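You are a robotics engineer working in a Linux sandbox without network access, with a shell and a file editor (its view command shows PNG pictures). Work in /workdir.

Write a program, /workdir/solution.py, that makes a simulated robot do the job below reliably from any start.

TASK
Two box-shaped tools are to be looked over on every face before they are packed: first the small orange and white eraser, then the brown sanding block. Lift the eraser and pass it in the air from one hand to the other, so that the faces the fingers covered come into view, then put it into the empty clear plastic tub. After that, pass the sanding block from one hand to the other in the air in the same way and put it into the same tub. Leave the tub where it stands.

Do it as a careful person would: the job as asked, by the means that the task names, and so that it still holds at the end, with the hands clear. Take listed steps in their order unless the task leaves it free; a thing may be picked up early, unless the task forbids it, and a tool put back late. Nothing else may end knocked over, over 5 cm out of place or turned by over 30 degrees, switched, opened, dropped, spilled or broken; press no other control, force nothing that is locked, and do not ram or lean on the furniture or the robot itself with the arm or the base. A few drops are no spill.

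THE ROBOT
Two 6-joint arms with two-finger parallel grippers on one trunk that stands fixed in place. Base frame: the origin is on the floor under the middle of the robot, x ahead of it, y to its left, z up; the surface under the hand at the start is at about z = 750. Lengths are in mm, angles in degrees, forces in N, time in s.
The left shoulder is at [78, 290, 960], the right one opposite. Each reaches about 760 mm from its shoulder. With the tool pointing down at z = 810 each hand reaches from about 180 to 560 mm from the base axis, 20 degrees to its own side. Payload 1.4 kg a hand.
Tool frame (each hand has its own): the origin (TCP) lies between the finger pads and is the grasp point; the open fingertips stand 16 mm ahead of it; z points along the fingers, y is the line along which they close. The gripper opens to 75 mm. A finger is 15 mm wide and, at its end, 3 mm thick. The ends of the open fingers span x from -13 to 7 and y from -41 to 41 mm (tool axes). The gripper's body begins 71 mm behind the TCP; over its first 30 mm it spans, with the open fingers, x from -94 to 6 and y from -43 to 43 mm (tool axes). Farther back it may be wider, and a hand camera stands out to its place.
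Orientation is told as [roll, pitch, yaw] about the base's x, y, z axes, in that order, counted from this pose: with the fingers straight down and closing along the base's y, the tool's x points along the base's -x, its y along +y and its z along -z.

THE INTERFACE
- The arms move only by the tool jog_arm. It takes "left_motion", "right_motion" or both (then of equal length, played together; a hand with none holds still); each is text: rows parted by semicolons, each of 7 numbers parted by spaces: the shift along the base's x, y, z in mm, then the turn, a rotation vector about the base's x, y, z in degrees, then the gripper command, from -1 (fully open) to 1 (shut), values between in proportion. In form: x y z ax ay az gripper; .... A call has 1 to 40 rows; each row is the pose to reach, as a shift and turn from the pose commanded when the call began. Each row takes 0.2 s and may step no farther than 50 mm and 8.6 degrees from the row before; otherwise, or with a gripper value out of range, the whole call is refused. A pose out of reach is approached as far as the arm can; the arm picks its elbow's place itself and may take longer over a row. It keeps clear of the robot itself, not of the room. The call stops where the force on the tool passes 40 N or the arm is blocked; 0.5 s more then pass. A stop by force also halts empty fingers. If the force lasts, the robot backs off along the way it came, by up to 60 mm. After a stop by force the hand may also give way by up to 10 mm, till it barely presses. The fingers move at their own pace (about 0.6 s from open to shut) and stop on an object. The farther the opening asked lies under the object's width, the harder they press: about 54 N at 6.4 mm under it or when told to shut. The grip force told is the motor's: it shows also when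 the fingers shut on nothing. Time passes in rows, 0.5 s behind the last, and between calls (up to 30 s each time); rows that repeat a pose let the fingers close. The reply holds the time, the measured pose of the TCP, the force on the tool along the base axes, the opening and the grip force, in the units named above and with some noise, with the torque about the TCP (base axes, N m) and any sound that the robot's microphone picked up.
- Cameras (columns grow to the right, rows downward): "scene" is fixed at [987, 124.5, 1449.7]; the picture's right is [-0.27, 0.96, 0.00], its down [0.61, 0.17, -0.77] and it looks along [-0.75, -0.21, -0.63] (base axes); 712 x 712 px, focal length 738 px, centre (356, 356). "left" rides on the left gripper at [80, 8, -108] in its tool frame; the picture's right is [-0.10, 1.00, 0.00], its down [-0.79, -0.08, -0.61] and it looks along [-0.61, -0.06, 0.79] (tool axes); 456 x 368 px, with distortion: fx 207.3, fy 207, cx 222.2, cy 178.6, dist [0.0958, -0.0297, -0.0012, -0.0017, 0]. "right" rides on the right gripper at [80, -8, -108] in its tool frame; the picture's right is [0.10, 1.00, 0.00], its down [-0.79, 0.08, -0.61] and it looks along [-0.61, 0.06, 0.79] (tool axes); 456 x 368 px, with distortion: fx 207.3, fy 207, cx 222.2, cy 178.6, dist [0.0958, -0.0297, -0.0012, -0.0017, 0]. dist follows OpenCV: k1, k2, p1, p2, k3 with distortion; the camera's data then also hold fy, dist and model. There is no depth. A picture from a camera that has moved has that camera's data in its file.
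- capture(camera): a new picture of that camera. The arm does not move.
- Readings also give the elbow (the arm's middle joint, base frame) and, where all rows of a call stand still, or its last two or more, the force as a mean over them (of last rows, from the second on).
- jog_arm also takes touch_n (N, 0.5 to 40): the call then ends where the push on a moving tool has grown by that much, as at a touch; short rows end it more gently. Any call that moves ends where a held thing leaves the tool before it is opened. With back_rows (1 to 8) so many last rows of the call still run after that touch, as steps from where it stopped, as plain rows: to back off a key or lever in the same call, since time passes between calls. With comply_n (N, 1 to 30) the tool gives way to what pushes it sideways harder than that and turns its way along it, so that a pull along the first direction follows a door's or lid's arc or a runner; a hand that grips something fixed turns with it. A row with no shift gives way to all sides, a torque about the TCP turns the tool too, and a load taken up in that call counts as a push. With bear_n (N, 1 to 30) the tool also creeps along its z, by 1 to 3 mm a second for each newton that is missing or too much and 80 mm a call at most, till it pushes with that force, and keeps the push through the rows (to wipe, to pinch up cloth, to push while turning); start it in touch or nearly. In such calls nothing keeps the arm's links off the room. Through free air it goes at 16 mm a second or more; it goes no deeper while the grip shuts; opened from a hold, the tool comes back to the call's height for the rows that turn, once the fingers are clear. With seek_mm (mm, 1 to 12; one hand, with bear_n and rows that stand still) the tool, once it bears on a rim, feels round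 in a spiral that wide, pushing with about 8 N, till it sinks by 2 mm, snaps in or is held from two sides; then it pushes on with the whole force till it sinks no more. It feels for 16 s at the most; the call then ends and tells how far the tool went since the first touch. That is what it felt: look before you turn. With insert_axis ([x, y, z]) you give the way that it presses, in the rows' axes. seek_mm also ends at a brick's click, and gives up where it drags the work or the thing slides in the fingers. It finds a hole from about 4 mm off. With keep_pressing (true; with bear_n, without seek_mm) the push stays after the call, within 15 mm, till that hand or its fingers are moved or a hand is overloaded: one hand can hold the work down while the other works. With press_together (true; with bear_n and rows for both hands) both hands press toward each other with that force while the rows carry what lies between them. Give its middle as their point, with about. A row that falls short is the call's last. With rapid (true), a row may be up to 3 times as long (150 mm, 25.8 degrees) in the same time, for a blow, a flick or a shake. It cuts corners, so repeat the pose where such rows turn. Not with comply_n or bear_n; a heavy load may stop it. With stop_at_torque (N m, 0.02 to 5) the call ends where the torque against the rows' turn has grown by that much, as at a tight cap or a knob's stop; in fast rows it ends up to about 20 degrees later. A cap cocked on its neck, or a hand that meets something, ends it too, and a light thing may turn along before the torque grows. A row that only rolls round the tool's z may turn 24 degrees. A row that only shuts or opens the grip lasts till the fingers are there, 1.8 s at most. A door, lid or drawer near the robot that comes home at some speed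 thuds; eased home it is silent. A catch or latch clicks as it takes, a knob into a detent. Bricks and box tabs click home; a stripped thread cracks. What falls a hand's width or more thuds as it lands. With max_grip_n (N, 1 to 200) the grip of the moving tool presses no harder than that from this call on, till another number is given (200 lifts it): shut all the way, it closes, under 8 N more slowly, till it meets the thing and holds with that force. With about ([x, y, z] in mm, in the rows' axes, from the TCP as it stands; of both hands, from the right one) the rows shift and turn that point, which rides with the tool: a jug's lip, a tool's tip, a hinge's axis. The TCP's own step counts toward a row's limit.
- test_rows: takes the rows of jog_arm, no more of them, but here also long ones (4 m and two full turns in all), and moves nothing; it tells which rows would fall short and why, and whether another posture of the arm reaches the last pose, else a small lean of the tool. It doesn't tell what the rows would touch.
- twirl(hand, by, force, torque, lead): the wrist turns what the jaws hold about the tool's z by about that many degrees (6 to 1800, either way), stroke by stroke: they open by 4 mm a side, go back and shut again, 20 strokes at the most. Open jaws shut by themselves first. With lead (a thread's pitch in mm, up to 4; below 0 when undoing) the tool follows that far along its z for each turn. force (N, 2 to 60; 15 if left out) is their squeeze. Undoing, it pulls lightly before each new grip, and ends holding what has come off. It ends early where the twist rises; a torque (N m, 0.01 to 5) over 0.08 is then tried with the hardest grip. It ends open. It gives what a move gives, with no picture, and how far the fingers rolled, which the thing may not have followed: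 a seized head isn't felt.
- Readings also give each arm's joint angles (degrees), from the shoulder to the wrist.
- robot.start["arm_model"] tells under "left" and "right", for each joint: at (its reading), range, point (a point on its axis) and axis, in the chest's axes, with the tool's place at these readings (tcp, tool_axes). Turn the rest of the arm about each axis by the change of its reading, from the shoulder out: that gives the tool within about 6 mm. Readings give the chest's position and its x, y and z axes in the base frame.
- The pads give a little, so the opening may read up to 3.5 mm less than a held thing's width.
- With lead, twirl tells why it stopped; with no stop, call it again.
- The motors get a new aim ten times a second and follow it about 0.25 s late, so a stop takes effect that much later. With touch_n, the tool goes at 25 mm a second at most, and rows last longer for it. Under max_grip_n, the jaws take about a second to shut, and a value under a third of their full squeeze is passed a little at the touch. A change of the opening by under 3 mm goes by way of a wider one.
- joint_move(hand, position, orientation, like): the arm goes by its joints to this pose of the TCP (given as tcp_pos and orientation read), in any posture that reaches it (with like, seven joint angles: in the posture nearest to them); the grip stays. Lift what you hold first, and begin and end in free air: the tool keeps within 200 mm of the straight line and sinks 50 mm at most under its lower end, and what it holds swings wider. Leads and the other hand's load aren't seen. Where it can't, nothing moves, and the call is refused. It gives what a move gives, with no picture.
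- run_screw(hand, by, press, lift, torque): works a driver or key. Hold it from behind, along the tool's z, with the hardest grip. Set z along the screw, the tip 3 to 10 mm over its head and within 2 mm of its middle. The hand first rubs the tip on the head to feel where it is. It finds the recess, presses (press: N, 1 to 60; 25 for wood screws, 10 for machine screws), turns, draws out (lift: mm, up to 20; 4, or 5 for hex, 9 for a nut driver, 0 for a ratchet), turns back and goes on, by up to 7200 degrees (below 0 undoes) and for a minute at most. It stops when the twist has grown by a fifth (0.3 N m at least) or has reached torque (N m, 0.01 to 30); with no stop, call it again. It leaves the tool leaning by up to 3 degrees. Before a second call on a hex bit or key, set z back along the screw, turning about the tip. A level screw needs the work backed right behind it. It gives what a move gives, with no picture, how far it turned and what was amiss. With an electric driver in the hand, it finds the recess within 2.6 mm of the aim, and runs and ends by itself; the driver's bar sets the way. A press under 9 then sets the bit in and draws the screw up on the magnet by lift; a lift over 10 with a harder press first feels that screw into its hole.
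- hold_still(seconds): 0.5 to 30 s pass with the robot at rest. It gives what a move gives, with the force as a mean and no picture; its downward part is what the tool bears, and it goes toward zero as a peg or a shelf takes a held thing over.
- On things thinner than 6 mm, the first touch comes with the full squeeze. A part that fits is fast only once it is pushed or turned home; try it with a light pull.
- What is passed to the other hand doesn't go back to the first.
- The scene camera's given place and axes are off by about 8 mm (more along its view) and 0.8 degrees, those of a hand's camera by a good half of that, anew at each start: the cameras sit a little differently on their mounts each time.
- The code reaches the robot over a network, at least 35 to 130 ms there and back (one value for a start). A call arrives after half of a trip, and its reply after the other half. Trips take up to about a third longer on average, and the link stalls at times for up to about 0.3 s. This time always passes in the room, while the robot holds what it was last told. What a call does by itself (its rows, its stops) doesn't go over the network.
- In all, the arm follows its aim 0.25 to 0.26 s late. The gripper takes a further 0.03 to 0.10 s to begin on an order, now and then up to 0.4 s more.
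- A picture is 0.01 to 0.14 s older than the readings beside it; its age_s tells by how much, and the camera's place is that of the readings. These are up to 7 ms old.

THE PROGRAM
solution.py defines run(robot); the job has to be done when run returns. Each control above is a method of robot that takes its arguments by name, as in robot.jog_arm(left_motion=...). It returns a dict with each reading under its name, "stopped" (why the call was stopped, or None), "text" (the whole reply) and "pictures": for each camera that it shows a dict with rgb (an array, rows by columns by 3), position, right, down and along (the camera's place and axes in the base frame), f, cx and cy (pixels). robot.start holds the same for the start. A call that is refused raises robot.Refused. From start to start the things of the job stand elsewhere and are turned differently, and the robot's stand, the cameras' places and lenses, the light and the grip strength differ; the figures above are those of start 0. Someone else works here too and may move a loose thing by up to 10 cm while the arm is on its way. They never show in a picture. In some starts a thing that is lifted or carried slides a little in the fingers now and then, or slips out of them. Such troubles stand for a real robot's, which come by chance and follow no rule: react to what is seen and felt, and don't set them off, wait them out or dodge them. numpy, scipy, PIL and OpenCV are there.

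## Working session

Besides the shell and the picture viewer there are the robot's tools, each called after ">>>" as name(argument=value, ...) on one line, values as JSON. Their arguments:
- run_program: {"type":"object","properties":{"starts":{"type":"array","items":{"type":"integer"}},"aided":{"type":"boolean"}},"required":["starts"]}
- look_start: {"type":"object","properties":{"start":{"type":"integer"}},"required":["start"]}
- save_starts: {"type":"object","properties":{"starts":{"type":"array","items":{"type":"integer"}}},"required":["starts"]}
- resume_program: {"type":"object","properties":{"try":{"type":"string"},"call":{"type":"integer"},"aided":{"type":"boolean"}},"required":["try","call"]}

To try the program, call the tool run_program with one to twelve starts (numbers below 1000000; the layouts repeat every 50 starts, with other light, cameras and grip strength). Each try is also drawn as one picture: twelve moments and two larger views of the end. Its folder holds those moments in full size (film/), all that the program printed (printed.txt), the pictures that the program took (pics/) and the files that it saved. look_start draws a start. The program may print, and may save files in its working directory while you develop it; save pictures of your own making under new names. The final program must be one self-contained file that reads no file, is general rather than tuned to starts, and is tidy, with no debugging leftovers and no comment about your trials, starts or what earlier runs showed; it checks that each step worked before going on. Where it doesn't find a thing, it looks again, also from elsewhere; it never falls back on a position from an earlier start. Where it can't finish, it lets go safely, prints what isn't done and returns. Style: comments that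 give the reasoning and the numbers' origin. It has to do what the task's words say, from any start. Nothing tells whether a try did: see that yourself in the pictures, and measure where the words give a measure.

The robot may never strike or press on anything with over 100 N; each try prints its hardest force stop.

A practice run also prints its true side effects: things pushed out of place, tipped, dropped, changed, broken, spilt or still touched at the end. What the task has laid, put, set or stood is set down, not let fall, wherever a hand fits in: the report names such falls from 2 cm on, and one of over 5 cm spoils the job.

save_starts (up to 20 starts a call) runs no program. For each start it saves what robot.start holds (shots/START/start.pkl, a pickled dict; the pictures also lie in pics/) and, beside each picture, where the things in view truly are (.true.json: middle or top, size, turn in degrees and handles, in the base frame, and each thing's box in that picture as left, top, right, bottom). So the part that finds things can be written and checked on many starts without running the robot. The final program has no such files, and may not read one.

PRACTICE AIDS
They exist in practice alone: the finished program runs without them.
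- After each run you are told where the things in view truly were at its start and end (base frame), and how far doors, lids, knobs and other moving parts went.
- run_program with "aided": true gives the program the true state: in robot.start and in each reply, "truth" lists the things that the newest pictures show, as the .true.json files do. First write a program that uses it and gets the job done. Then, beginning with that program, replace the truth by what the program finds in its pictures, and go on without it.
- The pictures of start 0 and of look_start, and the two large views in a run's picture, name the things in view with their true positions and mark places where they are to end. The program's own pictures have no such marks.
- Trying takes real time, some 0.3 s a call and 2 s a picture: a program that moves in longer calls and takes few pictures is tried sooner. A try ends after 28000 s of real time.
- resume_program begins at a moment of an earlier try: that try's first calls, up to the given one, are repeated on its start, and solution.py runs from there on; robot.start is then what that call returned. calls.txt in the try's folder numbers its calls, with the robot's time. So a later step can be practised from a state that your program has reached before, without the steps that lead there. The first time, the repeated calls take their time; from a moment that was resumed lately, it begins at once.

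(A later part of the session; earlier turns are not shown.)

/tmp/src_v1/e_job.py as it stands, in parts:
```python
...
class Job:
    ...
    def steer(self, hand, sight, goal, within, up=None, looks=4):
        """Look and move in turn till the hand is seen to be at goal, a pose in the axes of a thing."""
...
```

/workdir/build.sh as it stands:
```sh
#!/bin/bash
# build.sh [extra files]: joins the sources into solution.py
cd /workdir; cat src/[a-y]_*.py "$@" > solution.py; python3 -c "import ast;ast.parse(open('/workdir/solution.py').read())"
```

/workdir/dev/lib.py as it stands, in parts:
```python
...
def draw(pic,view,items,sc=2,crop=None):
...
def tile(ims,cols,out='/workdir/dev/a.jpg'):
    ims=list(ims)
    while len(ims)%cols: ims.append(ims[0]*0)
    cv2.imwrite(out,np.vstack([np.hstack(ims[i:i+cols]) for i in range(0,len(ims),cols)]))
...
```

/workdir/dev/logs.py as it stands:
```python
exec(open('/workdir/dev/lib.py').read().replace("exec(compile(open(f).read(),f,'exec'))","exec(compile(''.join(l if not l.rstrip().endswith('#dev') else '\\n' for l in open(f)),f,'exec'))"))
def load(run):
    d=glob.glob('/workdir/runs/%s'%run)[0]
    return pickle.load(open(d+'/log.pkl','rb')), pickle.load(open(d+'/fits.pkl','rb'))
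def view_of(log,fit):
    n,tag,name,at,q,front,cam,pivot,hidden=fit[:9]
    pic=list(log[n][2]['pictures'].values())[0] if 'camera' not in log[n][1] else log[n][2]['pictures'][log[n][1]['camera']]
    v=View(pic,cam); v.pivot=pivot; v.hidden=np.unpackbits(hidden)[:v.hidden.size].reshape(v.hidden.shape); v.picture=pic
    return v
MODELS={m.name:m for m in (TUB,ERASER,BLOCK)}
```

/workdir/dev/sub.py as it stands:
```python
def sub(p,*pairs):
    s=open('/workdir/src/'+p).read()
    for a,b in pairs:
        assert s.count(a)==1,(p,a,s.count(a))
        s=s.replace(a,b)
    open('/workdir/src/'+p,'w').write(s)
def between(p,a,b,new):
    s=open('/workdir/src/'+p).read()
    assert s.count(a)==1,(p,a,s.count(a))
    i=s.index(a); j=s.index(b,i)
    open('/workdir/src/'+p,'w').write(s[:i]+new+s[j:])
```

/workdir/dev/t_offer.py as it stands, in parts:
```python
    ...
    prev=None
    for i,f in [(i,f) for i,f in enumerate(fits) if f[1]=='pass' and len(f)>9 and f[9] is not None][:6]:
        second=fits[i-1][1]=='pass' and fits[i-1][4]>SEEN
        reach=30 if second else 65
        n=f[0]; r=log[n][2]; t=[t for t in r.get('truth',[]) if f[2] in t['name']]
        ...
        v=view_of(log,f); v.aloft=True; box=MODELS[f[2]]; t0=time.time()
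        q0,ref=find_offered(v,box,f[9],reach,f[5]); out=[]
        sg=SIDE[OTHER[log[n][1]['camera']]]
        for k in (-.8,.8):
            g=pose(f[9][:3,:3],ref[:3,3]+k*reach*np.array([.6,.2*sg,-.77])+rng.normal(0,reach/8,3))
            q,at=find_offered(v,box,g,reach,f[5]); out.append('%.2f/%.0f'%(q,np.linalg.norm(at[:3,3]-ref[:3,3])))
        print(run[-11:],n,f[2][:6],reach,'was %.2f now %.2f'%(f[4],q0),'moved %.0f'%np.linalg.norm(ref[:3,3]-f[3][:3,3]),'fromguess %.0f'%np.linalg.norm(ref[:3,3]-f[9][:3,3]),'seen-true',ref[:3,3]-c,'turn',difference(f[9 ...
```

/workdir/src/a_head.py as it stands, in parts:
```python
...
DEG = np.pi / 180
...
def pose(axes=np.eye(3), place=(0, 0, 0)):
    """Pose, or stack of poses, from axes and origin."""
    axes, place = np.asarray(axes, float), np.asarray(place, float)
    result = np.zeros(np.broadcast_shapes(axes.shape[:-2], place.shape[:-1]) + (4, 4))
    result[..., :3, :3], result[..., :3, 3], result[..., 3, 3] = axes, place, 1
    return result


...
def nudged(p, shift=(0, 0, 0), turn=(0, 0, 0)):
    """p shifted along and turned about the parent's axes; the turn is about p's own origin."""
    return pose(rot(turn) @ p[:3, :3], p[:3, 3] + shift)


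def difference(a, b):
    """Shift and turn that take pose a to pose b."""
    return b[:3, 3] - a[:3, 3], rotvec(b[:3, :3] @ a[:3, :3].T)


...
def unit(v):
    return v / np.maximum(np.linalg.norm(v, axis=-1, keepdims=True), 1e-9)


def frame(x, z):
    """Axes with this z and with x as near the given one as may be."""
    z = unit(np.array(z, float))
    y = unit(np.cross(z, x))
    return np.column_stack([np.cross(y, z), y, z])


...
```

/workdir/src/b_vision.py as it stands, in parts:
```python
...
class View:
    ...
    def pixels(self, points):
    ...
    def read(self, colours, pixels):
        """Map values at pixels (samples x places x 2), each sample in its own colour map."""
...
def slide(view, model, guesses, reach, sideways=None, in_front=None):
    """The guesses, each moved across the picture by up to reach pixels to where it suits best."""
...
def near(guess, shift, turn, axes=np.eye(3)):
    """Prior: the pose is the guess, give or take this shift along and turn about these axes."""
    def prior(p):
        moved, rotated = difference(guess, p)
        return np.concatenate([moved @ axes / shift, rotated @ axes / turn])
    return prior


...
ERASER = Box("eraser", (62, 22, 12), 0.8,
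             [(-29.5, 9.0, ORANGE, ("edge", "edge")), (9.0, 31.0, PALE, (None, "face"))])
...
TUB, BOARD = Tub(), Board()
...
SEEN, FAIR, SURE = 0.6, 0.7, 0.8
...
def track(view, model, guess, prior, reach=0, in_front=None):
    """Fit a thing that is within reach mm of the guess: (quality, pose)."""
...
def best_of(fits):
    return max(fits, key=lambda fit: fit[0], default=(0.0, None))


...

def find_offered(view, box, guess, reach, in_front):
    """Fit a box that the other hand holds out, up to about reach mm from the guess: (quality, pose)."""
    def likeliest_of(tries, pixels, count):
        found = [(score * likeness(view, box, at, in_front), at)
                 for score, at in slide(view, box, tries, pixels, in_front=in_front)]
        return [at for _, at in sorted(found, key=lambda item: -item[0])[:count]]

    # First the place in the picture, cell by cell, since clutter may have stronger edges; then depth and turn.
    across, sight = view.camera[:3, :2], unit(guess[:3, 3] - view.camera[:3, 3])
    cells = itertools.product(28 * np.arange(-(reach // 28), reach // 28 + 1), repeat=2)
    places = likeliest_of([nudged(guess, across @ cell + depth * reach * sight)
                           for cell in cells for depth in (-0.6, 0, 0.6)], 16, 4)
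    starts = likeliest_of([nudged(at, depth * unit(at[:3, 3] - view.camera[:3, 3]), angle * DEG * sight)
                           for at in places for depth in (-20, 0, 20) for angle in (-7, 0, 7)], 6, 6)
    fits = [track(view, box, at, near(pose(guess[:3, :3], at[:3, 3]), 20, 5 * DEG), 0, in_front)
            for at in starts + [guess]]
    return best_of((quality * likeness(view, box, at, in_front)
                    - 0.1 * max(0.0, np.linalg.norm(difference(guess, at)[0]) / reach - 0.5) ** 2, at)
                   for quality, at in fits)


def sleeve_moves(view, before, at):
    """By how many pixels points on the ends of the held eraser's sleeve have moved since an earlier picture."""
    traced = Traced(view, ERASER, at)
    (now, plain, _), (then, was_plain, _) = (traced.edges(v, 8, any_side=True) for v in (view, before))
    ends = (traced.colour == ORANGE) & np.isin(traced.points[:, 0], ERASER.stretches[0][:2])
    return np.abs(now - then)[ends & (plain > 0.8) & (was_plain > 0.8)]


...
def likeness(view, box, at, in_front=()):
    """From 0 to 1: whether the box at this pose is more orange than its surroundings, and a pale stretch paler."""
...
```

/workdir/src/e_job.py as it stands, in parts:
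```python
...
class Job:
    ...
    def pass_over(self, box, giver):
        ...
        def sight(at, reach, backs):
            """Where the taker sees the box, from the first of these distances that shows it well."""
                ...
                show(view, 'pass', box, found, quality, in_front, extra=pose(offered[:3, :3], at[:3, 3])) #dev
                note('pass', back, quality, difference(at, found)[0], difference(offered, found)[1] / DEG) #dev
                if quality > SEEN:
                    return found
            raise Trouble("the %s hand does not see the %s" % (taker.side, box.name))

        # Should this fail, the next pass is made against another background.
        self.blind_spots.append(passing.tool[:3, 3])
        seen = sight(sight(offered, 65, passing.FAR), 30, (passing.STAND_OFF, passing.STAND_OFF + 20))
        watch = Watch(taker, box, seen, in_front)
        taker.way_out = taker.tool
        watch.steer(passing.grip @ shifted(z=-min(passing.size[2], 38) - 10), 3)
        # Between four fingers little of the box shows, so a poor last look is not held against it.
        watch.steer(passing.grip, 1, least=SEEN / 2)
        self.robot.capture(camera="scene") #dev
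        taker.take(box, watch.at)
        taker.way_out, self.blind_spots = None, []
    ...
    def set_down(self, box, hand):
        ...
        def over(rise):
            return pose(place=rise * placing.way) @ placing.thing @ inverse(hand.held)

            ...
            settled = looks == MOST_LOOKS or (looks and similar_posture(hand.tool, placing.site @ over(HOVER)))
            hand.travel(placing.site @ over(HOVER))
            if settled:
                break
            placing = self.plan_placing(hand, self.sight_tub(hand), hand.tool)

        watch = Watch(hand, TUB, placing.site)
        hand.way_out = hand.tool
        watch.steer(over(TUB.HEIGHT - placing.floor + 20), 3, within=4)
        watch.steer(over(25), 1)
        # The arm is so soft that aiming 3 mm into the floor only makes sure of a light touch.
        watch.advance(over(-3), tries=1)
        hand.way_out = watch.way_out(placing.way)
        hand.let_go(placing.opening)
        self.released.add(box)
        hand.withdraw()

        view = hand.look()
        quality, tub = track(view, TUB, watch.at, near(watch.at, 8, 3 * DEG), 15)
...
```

View /workdir/dev/a.jpg

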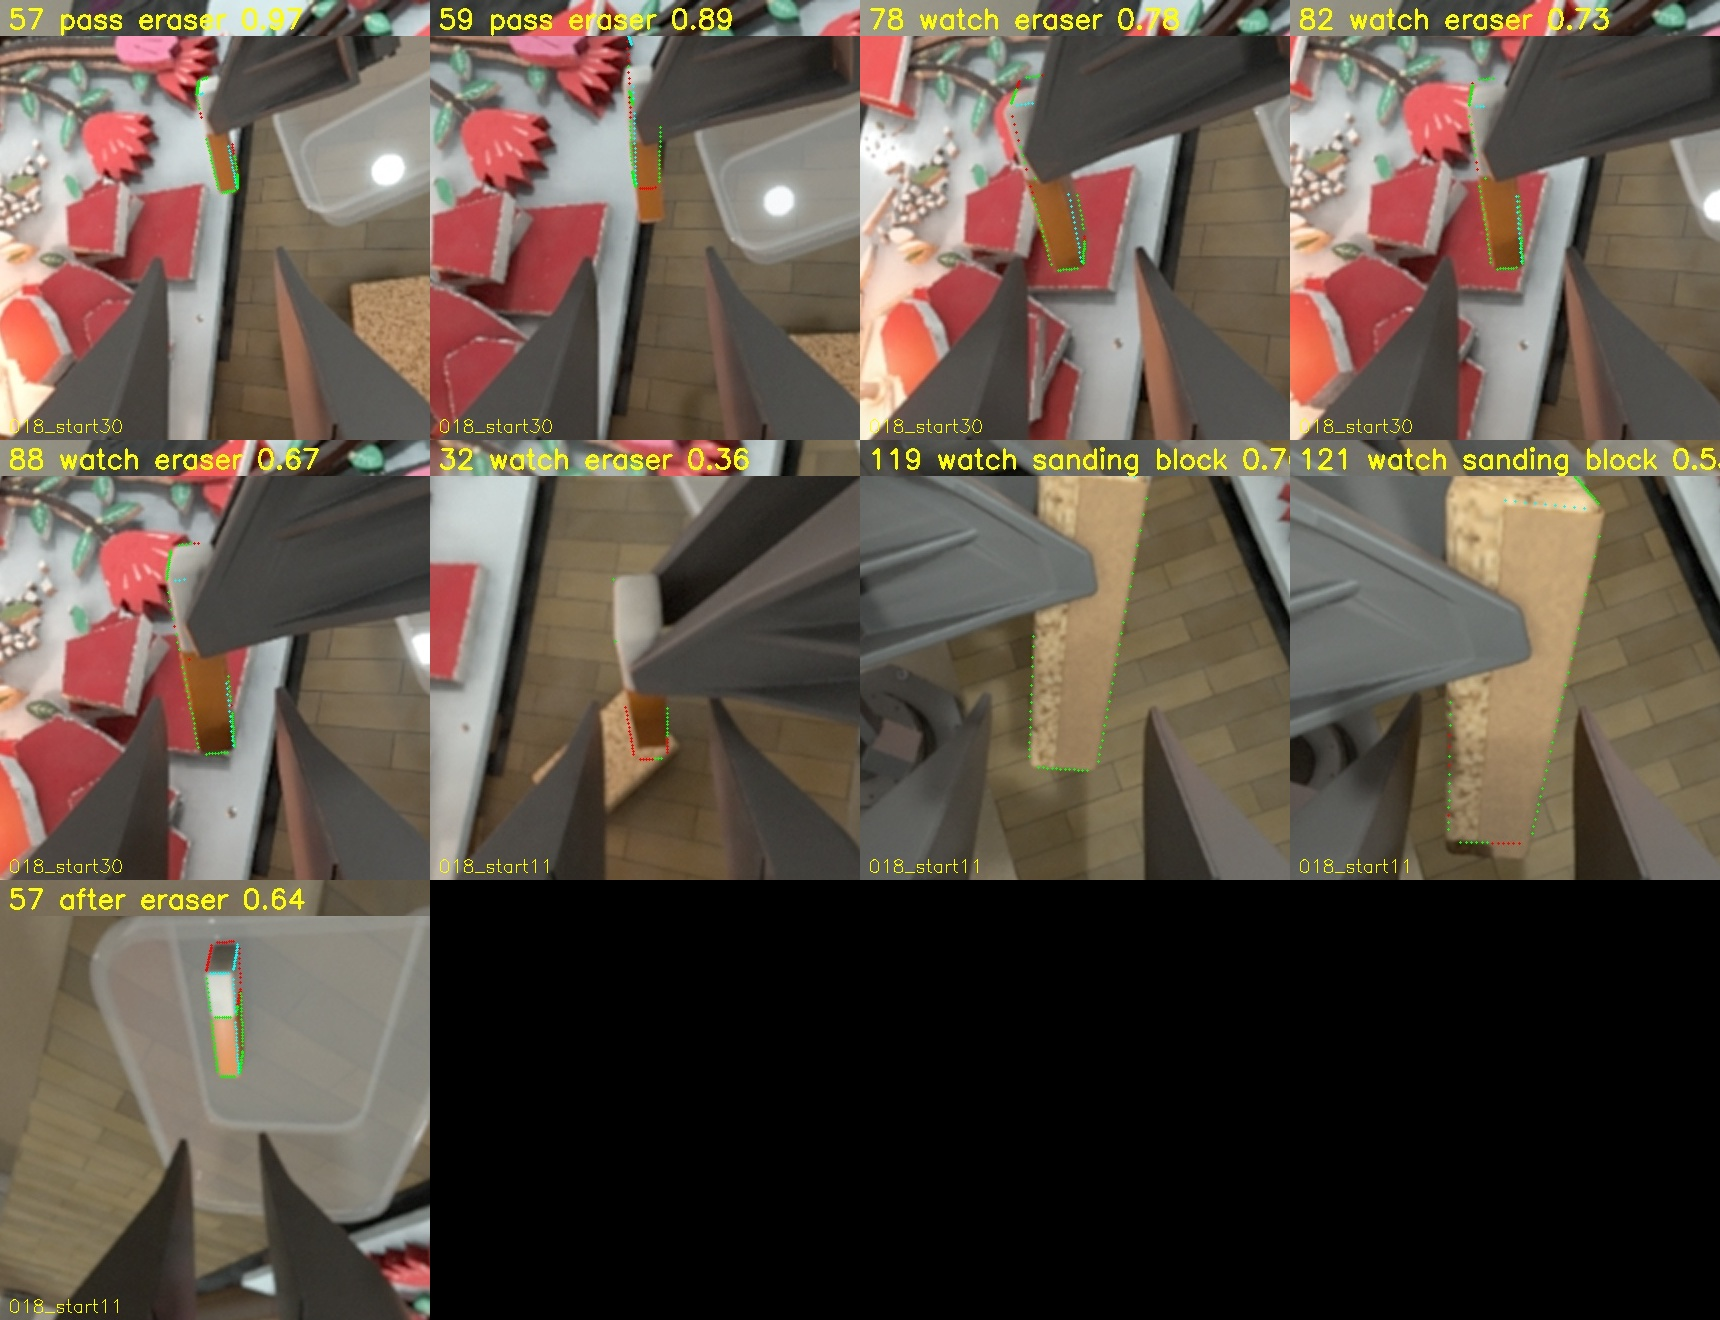

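```bash
cd /workdir/dev; cat > ed.py <<'EOF'
exec(open('/workdir/dev/sub.py').read())
between('b_vision.py','def find_offered(','def sleeve_moves(','''def find_offered(view, box, guess, reach, in_front):
    """Fit a box that the other hand holds out: (quality, pose).

    reach tells how many mm it may be from the guess, across the picture and in depth."""
    def likeliest_of(tries, pixels, count):
        found = [(score * likeness(view, box, at, in_front), at)
                 for score, at in slide(view, box, tries, pixels, in_front=in_front)]
        return [at for _, at in sorted(found, key=lambda item: -item[0])[:count]]

    def doubt(at):
        off = difference(guess, at)[0] @ axes / (reach[0], reach[0], reach[1])
        return 0.2 * max(0.0, np.linalg.norm(off) - 0.5) ** 2

    # First the place in the picture, cell by cell, since clutter may have stronger edges; then depth and turn.
    axes = frame(view.camera[:3, 0], guess[:3, 3] - view.camera[:3, 3])
    cells = 28 * np.arange(-(reach[0] // 28), reach[0] // 28 + 1)
    places = likeliest_of([nudged(guess, axes @ shift) for shift in itertools.product(
        cells, cells, reach[1] * np.array([-0.6, 0, 0.6]))], 16, 4)
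    starts = likeliest_of([nudged(at, depth * unit(at[:3, 3] - view.camera[:3, 3]), angle * DEG * axes[:, 2])
                           for at in places for depth in (-20, 0, 20) for angle in (-7, 0, 7)], 6, 6)
    fits = [track(view, box, at, near(pose(guess[:3, :3], at[:3, 3]), 20, 5 * DEG), 0, in_front)
            for at in starts + [guess]]
    return best_of((quality * likeness(view, box, at, in_front) - doubt(at), at) for quality, at in fits)


''')
sub('e_job.py',('''sight(sight(offered, 65, passing.FAR), 30, (passing.STAND_OFF, passing.STAND_OFF + 20))''','''sight(offered, (65, 65), passing.FAR)
        seen = sight(seen, (14, 30), (passing.STAND_OFF, passing.STAND_OFF + 20))'''))
EOF
python3 ed.py; cat > t_offer2.py <<'EOF'
exec(open('/workdir/dev/logs.py').read())
np.set_printoptions(precision=0,suppress=True,linewidth=200)
for run in sorted(sum((glob.glob('/workdir/runs/'+a) for a in sys.argv[1:]),[])):
    try: log,fits=load(run.split('/')[-1])
    except Exception as e: continue
    for i,f in [(i,f) for i,f in enumerate(fits) if f[1]=='pass' and len(f)>9 and f[9] is not None and f[2]=='eraser'][:6]:
        second=fits[i-1][1]=='pass' and fits[i-1][4]>SEEN
        if not second: continue
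        j=i
        while j+1<len(fits) and fits[j+1][1]=='watch': j+=1
        v=view_of(log,f); v.aloft=True; box=MODELS[f[2]]
        q,at=find_offered(v,box,f[9],(14,30),f[5]); ax=frame(v.camera[:3,0],f[9][:3,3]-v.camera[:3,3])
        print(run[-11:],f[0],'was %.2f now %.2f'%(f[4],q),'from guess',(at-f[9])[:3,3]@ax,'moved',(at-f[3])[:3,3]@ax,'vs last watch (%.2f)'%fits[j][4],(at-fits[j][3])[:3,3]@ax,flush=True)
EOF
python3 t_offer2.py '01[6-8]*'
```

```text
016_start23 54 was 0.97 now 0.90 from guess [ -3.  -0. -11.] moved [ 0.  1. 10.] vs last watch (0.95) [-1.  2. -3.]
016_start25 121 was 0.64 now 0.64 from guess [  1.  -7. -10.] moved [-0.  0.  3.] vs last watch (0.64) [-0.  0.  3.]
016_start25 132 was 0.69 now 0.75 from guess [ 5. -6. -7.] moved [0. 0. 5.] vs last watch (0.69) [0. 0. 5.]
016_start25 143 was 0.65 now 0.68 from guess [ 3. -1.  4.] moved [-2.  2. 42.] vs last watch (0.65) [-2.  2. 42.]
016_start28 66 was 0.95 now 0.97 from guess [-1.  2.  4.] moved [-0. -0. -3.] vs last watch (0.77) [1. 1. 7.]
/016_start3 70 was 1.00 now 1.00 from guess [-0.  0. -7.] moved [-0. -0. -0.] vs last watch (0.92) [ 3. -2. -8.]
016_start37 70 was 1.00 now 0.99 from guess [ -1.   4. -20.] moved [-0.  0.  3.] vs last watch (0.83) [ 3. -3. -1.]
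017_start10 23 was 1.00 now 1.00 from guess [2. 1. 5.] moved [-0. -0. -0.] vs last watch (0.83) [-2. -4. -5.]
017_start25 26 was 0.98 now 0.97 from guess [ 4.  1. 13.] moved [ -0.  -1. -12.] vs last watch (0.80) [-4. -4. -5.]
017_start37 68 was 0.96 now 0.96 from guess [-1.  4. -6.] moved [ 0. -0. -3.] vs last watch (0.89) [ 1. -5. -1.]
/017_start6 59 was 0.91 now 0.70 from guess [ -4.  -8. -13.] moved [-1.  0.  3.] vs last watch (0.97) [-7.  4.  3.]
/017_start7 29 was 1.00 now 1.00 from guess [ 0.  1. -3.] moved [ 0.  0. -0.] vs last watch (1.00) [-1. -2. -1.]
018_start10 34 was 1.00 now 1.00 from guess [ 2.  1. -0.] moved [0. 0. 0.] vs last watch (0.85) [-1. -4. -3.]
018_start11 28 was 1.00 now 1.00 from guess [ 1. -0. -6.] moved [0. 0. 0.] vs last watch (0.36) [-1. -4. -3.]
018_start12 29 was 0.96 now 0.96 from guess [ 4. -2.  3.] moved [0. 0. 0.] vs last watch (0.91) [-3.  4. -4.]
018_start17 25 was 0.84 now 0.84 from guess [-5.  3. 10.] moved [0. 0. 0.] vs last watch (0.95) [ 4. -1. -4.]
018_start20 29 was 1.00 now 1.00 from guess [  3.   2. -10.] moved [0. 0. 0.] vs last watch (0.97) [-3. -4.  2.]
018_start30 59 was 0.89 now 0.81 from guess [ -3. -15.  10.] moved [ 0.  1. -3.] vs last watch (0.46) [ 6. -5. -1.]
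018_start30 75 was 0.85 now 0.85 from guess [ 0. -2.  3.] moved [0. 0. 0.] vs last watch (0.67) [7. 1. 3.]
018_start35 38 was 1.00 now 1.00 from guess [-3.  5.  1.] moved [-0.  0.  0.] vs last watch (0.80) [ 6. -2.  1.]
/018_start7 35 was 1.00 now 1.00 from guess [ -1.  -0. -12.] moved [0. 0. 0.] vs last watch (0.95) [ 0. -3. -2.]
```

```bash
cd /workdir/dev; cat > t1.py <<'EOF'
exec(open('/workdir/dev/logs.py').read())
ims=[]
for run,call in (('018_start30',59),('017_start6',59)):
    log,fits=load(run); f=[f for f in fits if f[0]==call and f[1]=='pass'][0]
    v=view_of(log,f); v.aloft=True; g=f[9]; ax=frame(v.camera[:3,0],g[:3,3]-v.camera[:3,3])
    for d in ((0,0,0),(0,4,-10),(0,4,10),(0,4,20)):
        at0=nudged(g,ax@d); q,at=track(v,ERASER,at0,near(pose(g[:3,:3],at0[:3,3]),20,5*DEG),8,f[5])
        print(run,d,q,likeness(v,ERASER,at,f[5]),(at-g)[:3,3]@ax)
        im=draw(v.picture,v,[(ERASER,at,f[5])],4); c=(v.pixels(g[:3,3])*4).astype(int); ims.append(im[max(c[1]-220,0):max(c[1]-220,0)+440,c[0]-200:c[0]+200])
tile(ims,4)
EOF
python3 t1.py
```

```text
018_start30 (0, 0, 0) 0.9503312 1.0 [-2.7 -1.  -0.5]
018_start30 (0, 4, -10) 0.9503445 1.0 [-2.7 -1.  -0.6]
018_start30 (0, 4, 10) 0.9569955 1.0 [-2.7 -1.  -0.2]
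018_start30 (0, 4, 20) 0.9571209 1.0 [-2.7 -1.  -0.2]
017_start6 (0, 0, 0) 0.91095656 1.0 [ -2.6  -8.4 -15. ]
017_start6 (0, 4, -10) 0.91906977 1.0 [ -2.6  -8.  -13.9]
017_start6 (0, 4, 10) 0.8601880830588763 1.0 [-2.5 -0.8  7.9]
017_start6 (0, 4, 20) 0.85104626 1.0 [-3.   0.2 29.4]
```

View /workdir/dev/a.jpg

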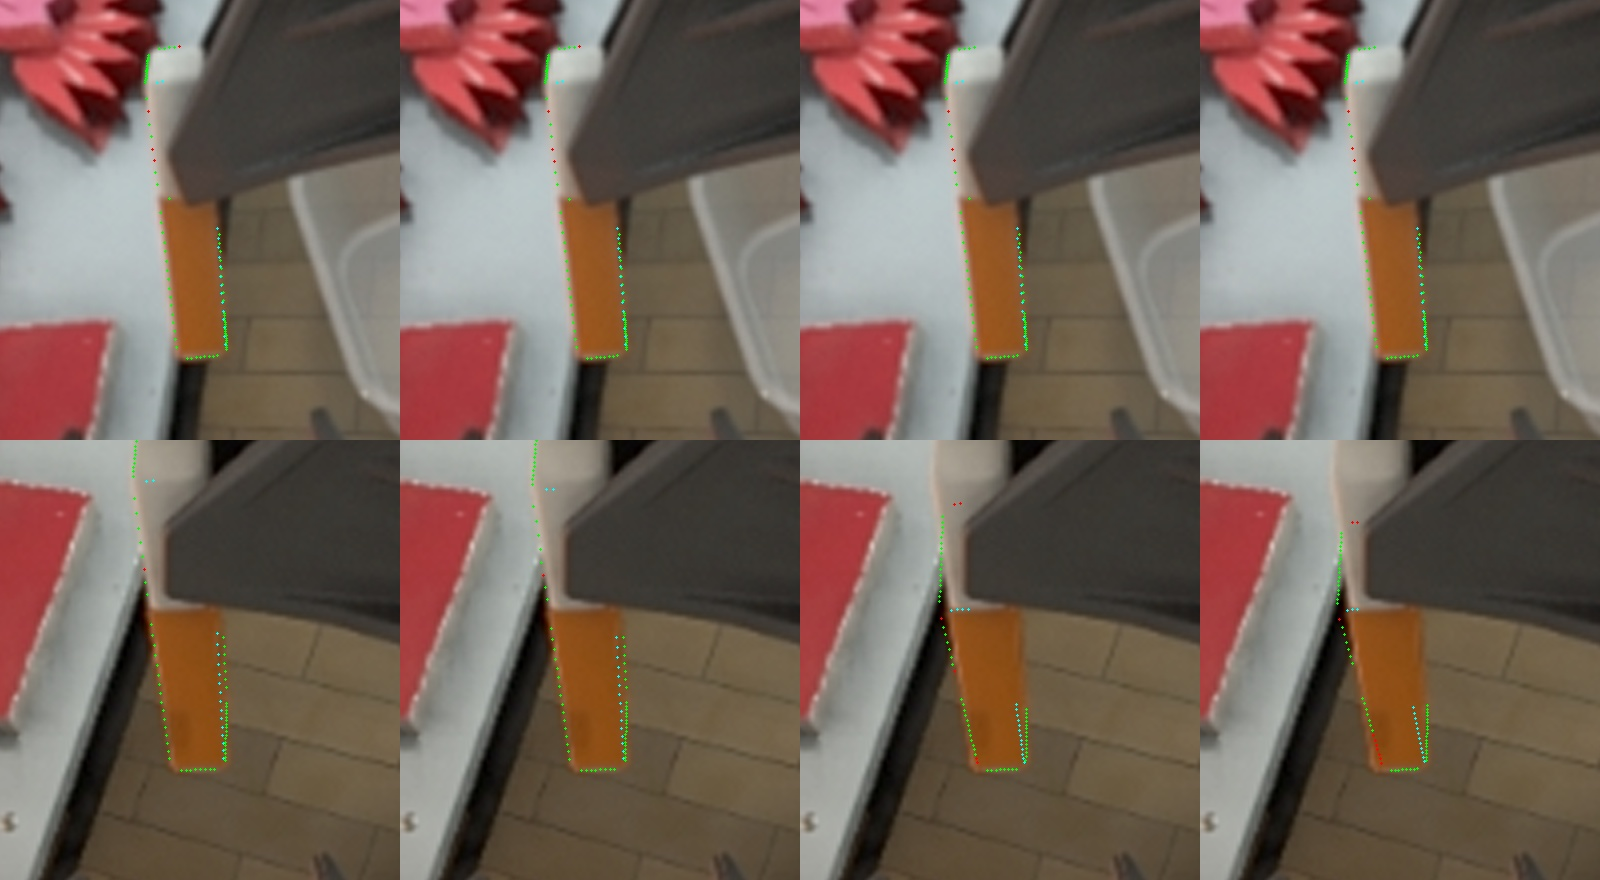

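```bash
cd /workdir/dev; cat > ed.py <<'EOF'
exec(open('/workdir/dev/sub.py').read())
sub('b_vision.py',('''for angle in (-7, 0, 7)], 6, 6)''','''for angle in (-7, 0, 7)], 6, 4)'''),
('''20, 5 * DEG), 0, in_front)
            for at in starts + [guess]]''','''20, 5 * DEG), 8, in_front)
            for at in starts + [guess]]'''))
EOF
python3 ed.py; sed -i 's/reach=30 if second else 65/reach=30 if second else 65; RR=(14,30) if second else (65,65)/; s/f\[9\],reach,f\[5\]/f[9],RR,f[5]/; s/g,reach,f\[5\]/g,RR,f[5]/; s/k\*reach\*np.array/k*RR[0]*np.array/' t_offer.py; sed -i "s/and f\[9\] is not None\]\[:6\]/and f[9] is not None and f[2]=='eraser'][:6]/" t_offer.py; (timeout 570 python3 t_offer.py '016*' '017_start17' > o1.txt & timeout 570 python3 t_offer.py '017_start[267]*' '018*' > o2.txt; wait); cat o1.txt o2.txt | sed 's/turn \[[^]]*\]//'
```

```text
016_start23 52 eraser 65 was 1.00 now 0.99 moved 0 fromguess 13 seen-true [-2. -3. -6.]  0.97/3 0.98/18 4.3s
016_start23 54 eraser 30 was 0.97 now 0.90 moved 10 fromguess 11 seen-true [-4.  1.  5.]  0.92/9 0.88/9 2.9s
016_start25 119 eraser 65 was 0.69 now 0.67 moved 99 fromguess 18 seen-true [-8. -2. 17.]  0.63/2 0.66/10 6.1s
016_start25 121 eraser 30 was 0.64 now 0.64 moved 3 fromguess 12 seen-true [-3. -1. 13.]  0.64/1 0.63/0 5.7s
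016_start25 130 eraser 65 was 0.70 now 0.76 moved 8 fromguess 18 seen-true [-8. -1. 17.]  0.76/6 0.75/8 6.5s
016_start25 132 eraser 30 was 0.69 now 0.75 moved 5 fromguess 11 seen-true [-3. -3. 10.]  0.76/15 0.75/2 5.9s
016_start25 141 eraser 65 was 0.77 now 0.80 moved 1 fromguess 19 seen-true [-7. -1. 17.]  0.76/4 0.77/1 6.4s
016_start25 143 eraser 30 was 0.65 now 0.68 moved 42 fromguess 5 seen-true [-9. -4. 14.]  0.68/1 0.68/0 6.8s
016_start28 64 eraser 65 was 0.98 now 0.99 moved 4 fromguess 19 seen-true [-2. -5. -6.]  0.99/15 0.99/2 3.5s
016_start28 66 eraser 30 was 0.95 now 0.97 moved 5 fromguess 2 seen-true [  2.  -5. -11.]  0.97/6 0.97/1 2.3s
/016_start3 68 eraser 65 was 1.00 now 1.00 moved 1 fromguess 29 seen-true [ 0. -8. -5.]  0.85/14 0.96/6 3.8s
/016_start3 70 eraser 30 was 1.00 now 1.00 moved 1 fromguess 7 seen-true [-2. -6.  3.]  1.00/1 1.00/0 2.6s
016_start37 68 eraser 65 was 1.00 now 1.00 moved 12 fromguess 29 seen-true [  3. -11.  -4.]  0.99/16 1.00/10 3.4s
016_start37 70 eraser 30 was 1.00 now 0.99 moved 3 fromguess 20 seen-true [ 3. -3.  0.]  1.00/3 1.00/1 2.2s
017_start17 22 eraser 65 was 0.22 now 0.81 moved 96 fromguess 13 seen-true [-10.   1.  13.]  0.70/20 0.54/135 5.8s
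017_start17 24 eraser 65 was 0.03 now 0.85 moved 97 fromguess 24 seen-true [-6. -4.  3.]  0.81/5 0.86/2 4.8s
017_start17 33 eraser 65 was 0.08 now 0.82 moved 88 fromguess 24 seen-true [-6. -4.  2.]  0.81/6 0.84/21 3.0s
017_start17 35 eraser 65 was 0.17 now 0.93 moved 97 fromguess 29 seen-true [-6. -6. -2.]  0.90/2 0.93/2 3.2s
017_start17 44 eraser 65 was 0.08 now 0.89 moved 91 fromguess 21 seen-true [-5. -4.  4.]  0.82/9 0.80/16 3.7s
017_start17 46 eraser 65 was 0.08 now 0.86 moved 111 fromguess 18 seen-true [-9. -3.  7.]  0.85/7 0.86/2 3.8s
017_start25 24 eraser 65 was 0.96 now 0.99 moved 4 fromguess 24 seen-true [-10.   5.  23.]  0.97/3 0.99/22 3.3s
017_start25 26 eraser 30 was 0.98 now 0.97 moved 12 fromguess 13 seen-true [-8. -4.  9.]  0.98/1 0.98/12 2.2s
/017_start6 57 eraser 65 was 0.91 now 0.95 moved 18 fromguess 23 seen-true [-14.  12.  13.]  0.84/17 0.91/19 3.4s
/017_start6 59 eraser 30 was 0.91 now 0.90 moved 1 fromguess 17 seen-true [-11.   2.  14.]  0.92/3 0.91/0 5.5s
/017_start7 27 eraser 65 was 1.00 now 1.00 moved 1 fromguess 12 seen-true [-4. -5.  4.]  1.00/2 0.99/1 3.2s
/017_start7 29 eraser 30 was 1.00 now 1.00 moved 0 fromguess 3 seen-true [-5. -4.  5.]  1.00/2 1.00/1 2.3s
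018_start10 32 eraser 65 was 1.00 now 1.00 moved 0 fromguess 11 seen-true [ 4.  3. 12.]  0.98/10 0.98/2 3.4s
018_start10 34 eraser 30 was 1.00 now 1.00 moved 1 fromguess 3 seen-true [ 1.  4. 14.]  1.00/1 1.00/1 2.3s
018_start11 26 eraser 65 was 1.00 now 1.00 moved 1 fromguess 17 seen-true [4. 1. 7.]  1.00/28 1.00/21 2.9s
018_start11 28 eraser 30 was 1.00 now 1.00 moved 0 fromguess 6 seen-true [ 1.  4. 13.]  0.99/5 1.00/9 2.4s
018_start12 27 eraser 65 was 0.97 now 0.99 moved 14 fromguess 43 seen-true [ 4.  4. -0.]  0.97/20 0.98/9 3.1s
018_start12 29 eraser 30 was 0.96 now 0.96 moved 0 fromguess 6 seen-true [-4.  5.  8.]  0.93/7 0.97/3 2.4s
018_start17 23 eraser 65 was 0.88 now 0.90 moved 9 fromguess 32 seen-true [-2. -8. -3.]  0.83/12 0.87/1 3.6s
018_start17 25 eraser 30 was 0.84 now 0.84 moved 0 fromguess 11 seen-true [ 2. -5. -4.]  0.84/4 0.84/16 2.8s
018_start20 27 eraser 65 was 1.00 now 1.00 moved 0 fromguess 12 seen-true [ 9. -2.  9.]  0.96/3 0.99/6 3.4s
018_start20 29 eraser 30 was 1.00 now 1.00 moved 0 fromguess 11 seen-true [ 4.  5. 16.]  1.00/3 1.00/1 2.5s
018_start30 57 eraser 65 was 0.97 now 0.97 moved 0 fromguess 35 seen-true [ -3.  -3. -11.]  0.97/1 0.98/15 3.4s
018_start30 59 eraser 30 was 0.89 now 0.95 moved 20 fromguess 3 seen-true [-1. -3. -9.]  0.92/5 0.95/0 3.2s
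018_start30 73 eraser 65 was 1.00 now 1.00 moved 1 fromguess 34 seen-true [ -3.  -2. -10.]  0.96/1 0.99/3 4.0s
018_start30 75 eraser 30 was 0.85 now 0.96 moved 12 fromguess 9 seen-true [-4. -0. -0.]  0.95/0 0.96/0 2.9s
018_start35 36 eraser 65 was 1.00 now 1.00 moved 0 fromguess 23 seen-true [ 6. -7.  1.]  1.00/14 1.00/15 2.9s
018_start35 38 eraser 30 was 1.00 now 1.00 moved 0 fromguess 6 seen-true [ 7. -2. -2.]  0.98/1 1.00/2 2.5s
/018_start7 33 eraser 65 was 1.00 now 1.00 moved 0 fromguess 12 seen-true [-5. -5.  4.]  0.65/68 0.97/2 4.0s
/018_start7 35 eraser 30 was 1.00 now 1.00 moved 0 fromguess 12 seen-true [-5. -0. 16.]  0.93/1 1.00/2 2.9s
```

```bash
cd /workdir/dev; cat > ed.py <<'EOF'
exec(open('/workdir/dev/sub.py').read())
sub('e_job.py',('''        watch.steer(over(TUB.HEIGHT - placing.floor + 20), 3, within=4)
        watch.steer(over(25), 1)
''','''        # The block may hide most of the tub, so a poor look leaves the tub's pose as it was.
        watch.steer(over(TUB.HEIGHT - placing.floor + 20), 3, within=4, least=SEEN / 2)
        watch.steer(over(25), 1, least=SEEN / 2)
'''))
EOF
python3 ed.py; cd ..; ./build.sh dev/spy.py
```

```text
(no output)
```

>>> run_program(starts=[13,14,15,16,18,19,21,22,24,26], aided=true)

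```text
start 13: the program ran to its end; ended at 203 s after 106 calls; force stops 0; side effects: none; picture: runs/019_start13/film.png
truly, at the start (base frame, mm): eraser middle [429.0, -230.0, 756.0], turned -19.0 degrees; scrap tub middle [465.0, 19.0, 785.0], turned -67.0 degrees; sanding block middle [493.0, 255.0, 765.0], turned -56.0 degrees
truly, at the end (base frame, mm): eraser middle [427.0, 29.0, 765.0], turned 114.0 degrees; scrap tub middle [465.0, 19.0, 785.0], turned -67.0 degrees; sanding block middle [480.0, 24.0, 785.0], turned -68.0 degrees
truly, parts that move: wooden box lid turns from 0 (shut) to 100 (open) degrees: -0 at the start, -0 to -0 on the way, -0 at the end
Done: the eraser was passed from hand to hand and is in the tub.
Done: the sanding block was passed from hand to hand and is in the tub.

start 14: the program ran to its end; ended at 243 s after 135 calls; force stops 0; side effects: none; picture: runs/019_start14/film.png
truly, at the start (base frame, mm): eraser middle [573.0, -208.0, 756.0], turned 12.0 degrees; scrap tub middle [451.0, -26.0, 785.0], turned -123.0 degrees; sanding block middle [483.0, 171.0, 765.0], turned -1.0 degrees
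truly, at the end (base frame, mm): eraser middle [453.0, -69.0, 765.0], turned -121.0 degrees; scrap tub middle [451.0, -26.0, 785.0], turned -123.0 degrees; sanding block middle [443.0, -21.0, 785.0], turned -130.0 degrees
truly, parts that move: wooden box lid turns from 0 (shut) to 100 (open) degrees: -0 at the start, -0 to -0 on the way, -0 at the end
The left hand was stopped: stopped in row 7 (left hand): the held thing left the tool; the commanded pose is now the measured one.
The sanding block has shifted in the right hand.
Done: the eraser was passed from hand to hand and is in the tub.
Done: the sanding block was passed from hand to hand and is in the tub.

start 15: the program ran to its end; ended at 280 s after 137 calls; force stops 0; side effects: none; picture: runs/019_start15/film.png
truly, at the start (base frame, mm): eraser middle [487.0, -257.0, 756.0], turned -140.0 degrees; scrap tub middle [367.0, 34.0, 785.0], turned -28.0 degrees; sanding block middle [447.0, 302.0, 765.0], turned 159.0 degrees; foam offcut middle [678.0, 133.0, 789.0], turned 2.0 degrees; foam offcut middle [679.0, 251.0, 819.0], turned 96.0 degrees
truly, at the end (base frame, mm): eraser middle [332.0, 21.0, 765.0], turned -30.0 degrees; scrap tub middle [367.0, 34.0, 785.0], turned -28.0 degrees; sanding block middle [385.0, 38.0, 785.0], turned 155.0 degrees; wooden box lid middle [700.0, -526.0, 819.0], turned to -0.0 degrees (shut 0.0, open 100.0)
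truly, parts that move: wooden box lid turns from 0 (shut) to 100 (open) degrees: -0 at the start, -0 to -0 on the way, -0 at the end
The eraser is not where the right hand last saw it.
The eraser could not be passed as it was held.
Done: the eraser was passed from hand to hand and is in the tub.
Done: the sanding block was passed from hand to hand and is in the tub.

start 16: the program ran to its end; ended at 208 s after 113 calls; force stops 0; side effects: none; picture: runs/019_start16/film.png
truly, at the start (base frame, mm): eraser middle [393.0, -196.0, 756.0], turned -152.0 degrees; scrap tub middle [397.0, 38.0, 785.0], turned 71.0 degrees; sanding block middle [410.0, 342.0, 765.0], turned 167.0 degrees; foam offcut middle [679.0, 301.0, 819.0], turned 96.0 degrees; foam offcut middle [678.0, 183.0, 789.0], turned 3.0 degrees; foam offcut middle [704.0, 279.0, 810.0], turned 144.0 degrees; foam offcut middle [722.0, 179.0, 823.0], turned 94.0 degrees
truly, at the end (base frame, mm): eraser middle [420.0, 18.0, 765.0], turned -110.0 degrees; scrap tub middle [397.0, 38.0, 785.0], turned 71.0 degrees; sanding block middle [384.0, 49.0, 785.0], turned 73.0 degrees; wooden box lid middle [700.0, -476.0, 819.0], turned to -0.0 degrees (shut 0.0, open 100.0); foam offcut middle [679.0, 301.0, 819.0], turned 96.0 degrees; foam offcut middle [692.0, 367.0, 786.0], turned 65.0 degrees; wooden box middle [700.0, -476.0, 781.0], turned 85.0 degrees
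truly, parts that move: wooden box lid turns from 0 (shut) to 100 (open) degrees: -0 at the start, -0 to -0 on the way, -0 at the end
The sanding block has shifted in the left hand.
Done: the eraser was passed from hand to hand and is in the tub.
Done: the sanding block was passed from hand to hand and is in the tub.

start 18: the program ran to its end; ended at 202 s after 107 calls; force stops 0; side effects: none; picture: runs/019_start18/film.png
truly, at the start (base frame, mm): eraser middle [363.0, -291.0, 756.0], turned -154.0 degrees; scrap tub middle [400.0, -48.0, 785.0], turned 93.0 degrees; sanding block middle [470.0, 260.0, 765.0], turned -80.0 degrees; foam offcut middle [679.0, 201.0, 819.0], turned 96.0 degrees; foam offcut middle [678.0, 83.0, 789.0], turned 3.0 degrees
truly, at the end (base frame, mm): eraser middle [434.0, -61.0, 765.0], turned -87.0 degrees; scrap tub middle [400.0, -48.0, 785.0], turned 93.0 degrees; sanding block middle [389.0, -49.0, 785.0], turned 91.0 degrees; wooden box lid middle [700.0, -576.0, 819.0], turned to -0.0 degrees (shut 0.0, open 100.0)
truly, parts that move: wooden box lid turns from 0 (shut) to 100 (open) degrees: -0 at the start, -0 to -0 on the way, -0 at the end
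Done: the eraser was passed from hand to hand and is in the tub.
Done: the sanding block was passed from hand to hand and is in the tub.

start 19: the program ran to its end; ended at 258 s after 143 calls; force stops 0; side effects: none; picture: runs/019_start19/film.png
truly, at the start (base frame, mm): eraser middle [446.0, -194.0, 756.0], turned -106.0 degrees; scrap tub middle [415.0, -4.0, 785.0], turned -167.0 degrees; sanding block middle [463.0, 222.0, 765.0], turned 88.0 degrees
truly, at the end (base frame, mm): eraser middle [396.0, -32.0, 765.0], turned 14.0 degrees; scrap tub middle [415.0, -4.0, 785.0], turned -167.0 degrees; sanding block middle [422.0, 12.0, 785.0], turned -171.0 degrees
truly, parts that move: wooden box lid turns from 0 (shut) to 100 (open) degrees: -0 at the start, -0 to -0 on the way, -0 at the end
The sanding block is not where the left hand last saw it.
The left hand was stopped: stopped in row 7 (left hand): the held thing left the tool; the commanded pose is now the measured one.
The sanding block has shifted in the left hand.
Done: the eraser was passed from hand to hand and is in the tub.
Done: the sanding block was passed from hand to hand and is in the tub.

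start 21: the program ran to its end; ended at 224 s after 130 calls; force stops 0; side effects: none; picture: runs/019_start21/film.png
truly, at the start (base frame, mm): eraser middle [552.0, -356.0, 756.0], turned 137.0 degrees; scrap tub middle [513.0, 29.0, 785.0], turned -32.0 degrees; sanding block middle [446.0, 247.0, 765.0], turned -159.0 degrees
truly, at the end (base frame, mm): eraser middle [475.0, 21.0, 765.0], turned -33.0 degrees; scrap tub middle [513.0, 29.0, 785.0], turned -32.0 degrees; sanding block middle [530.0, 32.0, 785.0], turned 150.0 degrees
truly, parts that move: wooden box lid turns from 0 (shut) to 100 (open) degrees: -0 at the start, -0 to -0 on the way, -0 at the end
Done: the eraser was passed from hand to hand and is in the tub.
Done: the sanding block was passed from hand to hand and is in the tub.

start 22: the program ran to its end; ended at 188 s after 115 calls; force stops 0; side effects: none; picture: runs/019_start22/film.png
truly, at the start (base frame, mm): eraser middle [561.0, -278.0, 756.0], turned 90.0 degrees; scrap tub middle [423.0, -45.0, 785.0], turned 19.0 degrees; sanding block middle [461.0, 200.0, 765.0], turned 169.0 degrees
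truly, at the end (base frame, mm): eraser middle [414.0, -79.0, 765.0], turned 20.0 degrees; scrap tub middle [423.0, -45.0, 785.0], turned 19.0 degrees; sanding block middle [425.0, -32.0, 785.0], turned 18.0 degrees
truly, parts that move: wooden box lid turns from 0 (shut) to 100 (open) degrees: -0 at the start, -0 to -0 on the way, -0 at the end
Done: the eraser was passed from hand to hand and is in the tub.
Done: the sanding block was passed from hand to hand and is in the tub.

start 24: the program ran to its end; ended at 212 s after 109 calls; force stops 0; side effects: none; picture: runs/019_start24/film.png
truly, at the start (base frame, mm): eraser middle [469.0, -136.0, 756.0], turned -95.0 degrees; scrap tub middle [388.0, 88.0, 785.0], turned -18.0 degrees; sanding block middle [439.0, 380.0, 765.0], turned -130.0 degrees; foam offcut middle [679.0, 301.0, 819.0], turned 96.0 degrees; foam offcut middle [678.0, 183.0, 789.0], turned 2.0 degrees
truly, at the end (base frame, mm): eraser middle [352.0, 72.0, 765.0], turned -19.0 degrees; scrap tub middle [388.0, 88.0, 785.0], turned -17.0 degrees; sanding block middle [397.0, 95.0, 785.0], turned 163.0 degrees; wooden box lid middle [700.0, -476.0, 819.0], turned to -0.0 degrees (shut 0.0, open 100.0); foam offcut middle [679.0, 301.0, 819.0], turned 96.0 degrees
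truly, parts that move: wooden box lid turns from 0 (shut) to 100 (open) degrees: -0 at the start, -0 to -0 on the way, -0 at the end
The sanding block has shifted in the right hand.
Done: the eraser was passed from hand to hand and is in the tub.
Done: the sanding block was passed from hand to hand and is in the tub.

start 26: the program ran to its end; ended at 206 s after 115 calls; force stops 0; side effects: none; picture: runs/019_start26/film.png
truly, at the start (base frame, mm): eraser middle [503.0, -145.0, 756.0], turned 149.0 degrees; scrap tub middle [484.0, 2.0, 785.0], turned -81.0 degrees; sanding block middle [491.0, 241.0, 765.0], turned 161.0 degrees
truly, at the end (base frame, mm): eraser middle [515.0, -24.0, 765.0], turned -90.0 degrees; scrap tub middle [484.0, 2.0, 785.0], turned -81.0 degrees; sanding block middle [478.0, 12.0, 785.0], turned 82.0 degrees; pot of red poster paint middle [400.0, 760.0, 771.0], turned 90.0 degrees
truly, parts that move: wooden box lid turns from 0 (shut) to 100 (open) degrees: -0 at the start, -0 to -0 on the way, -0 at the end
Done: the eraser was passed from hand to hand and is in the tub.
Done: the sanding block was passed from hand to hand and is in the tub.
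```

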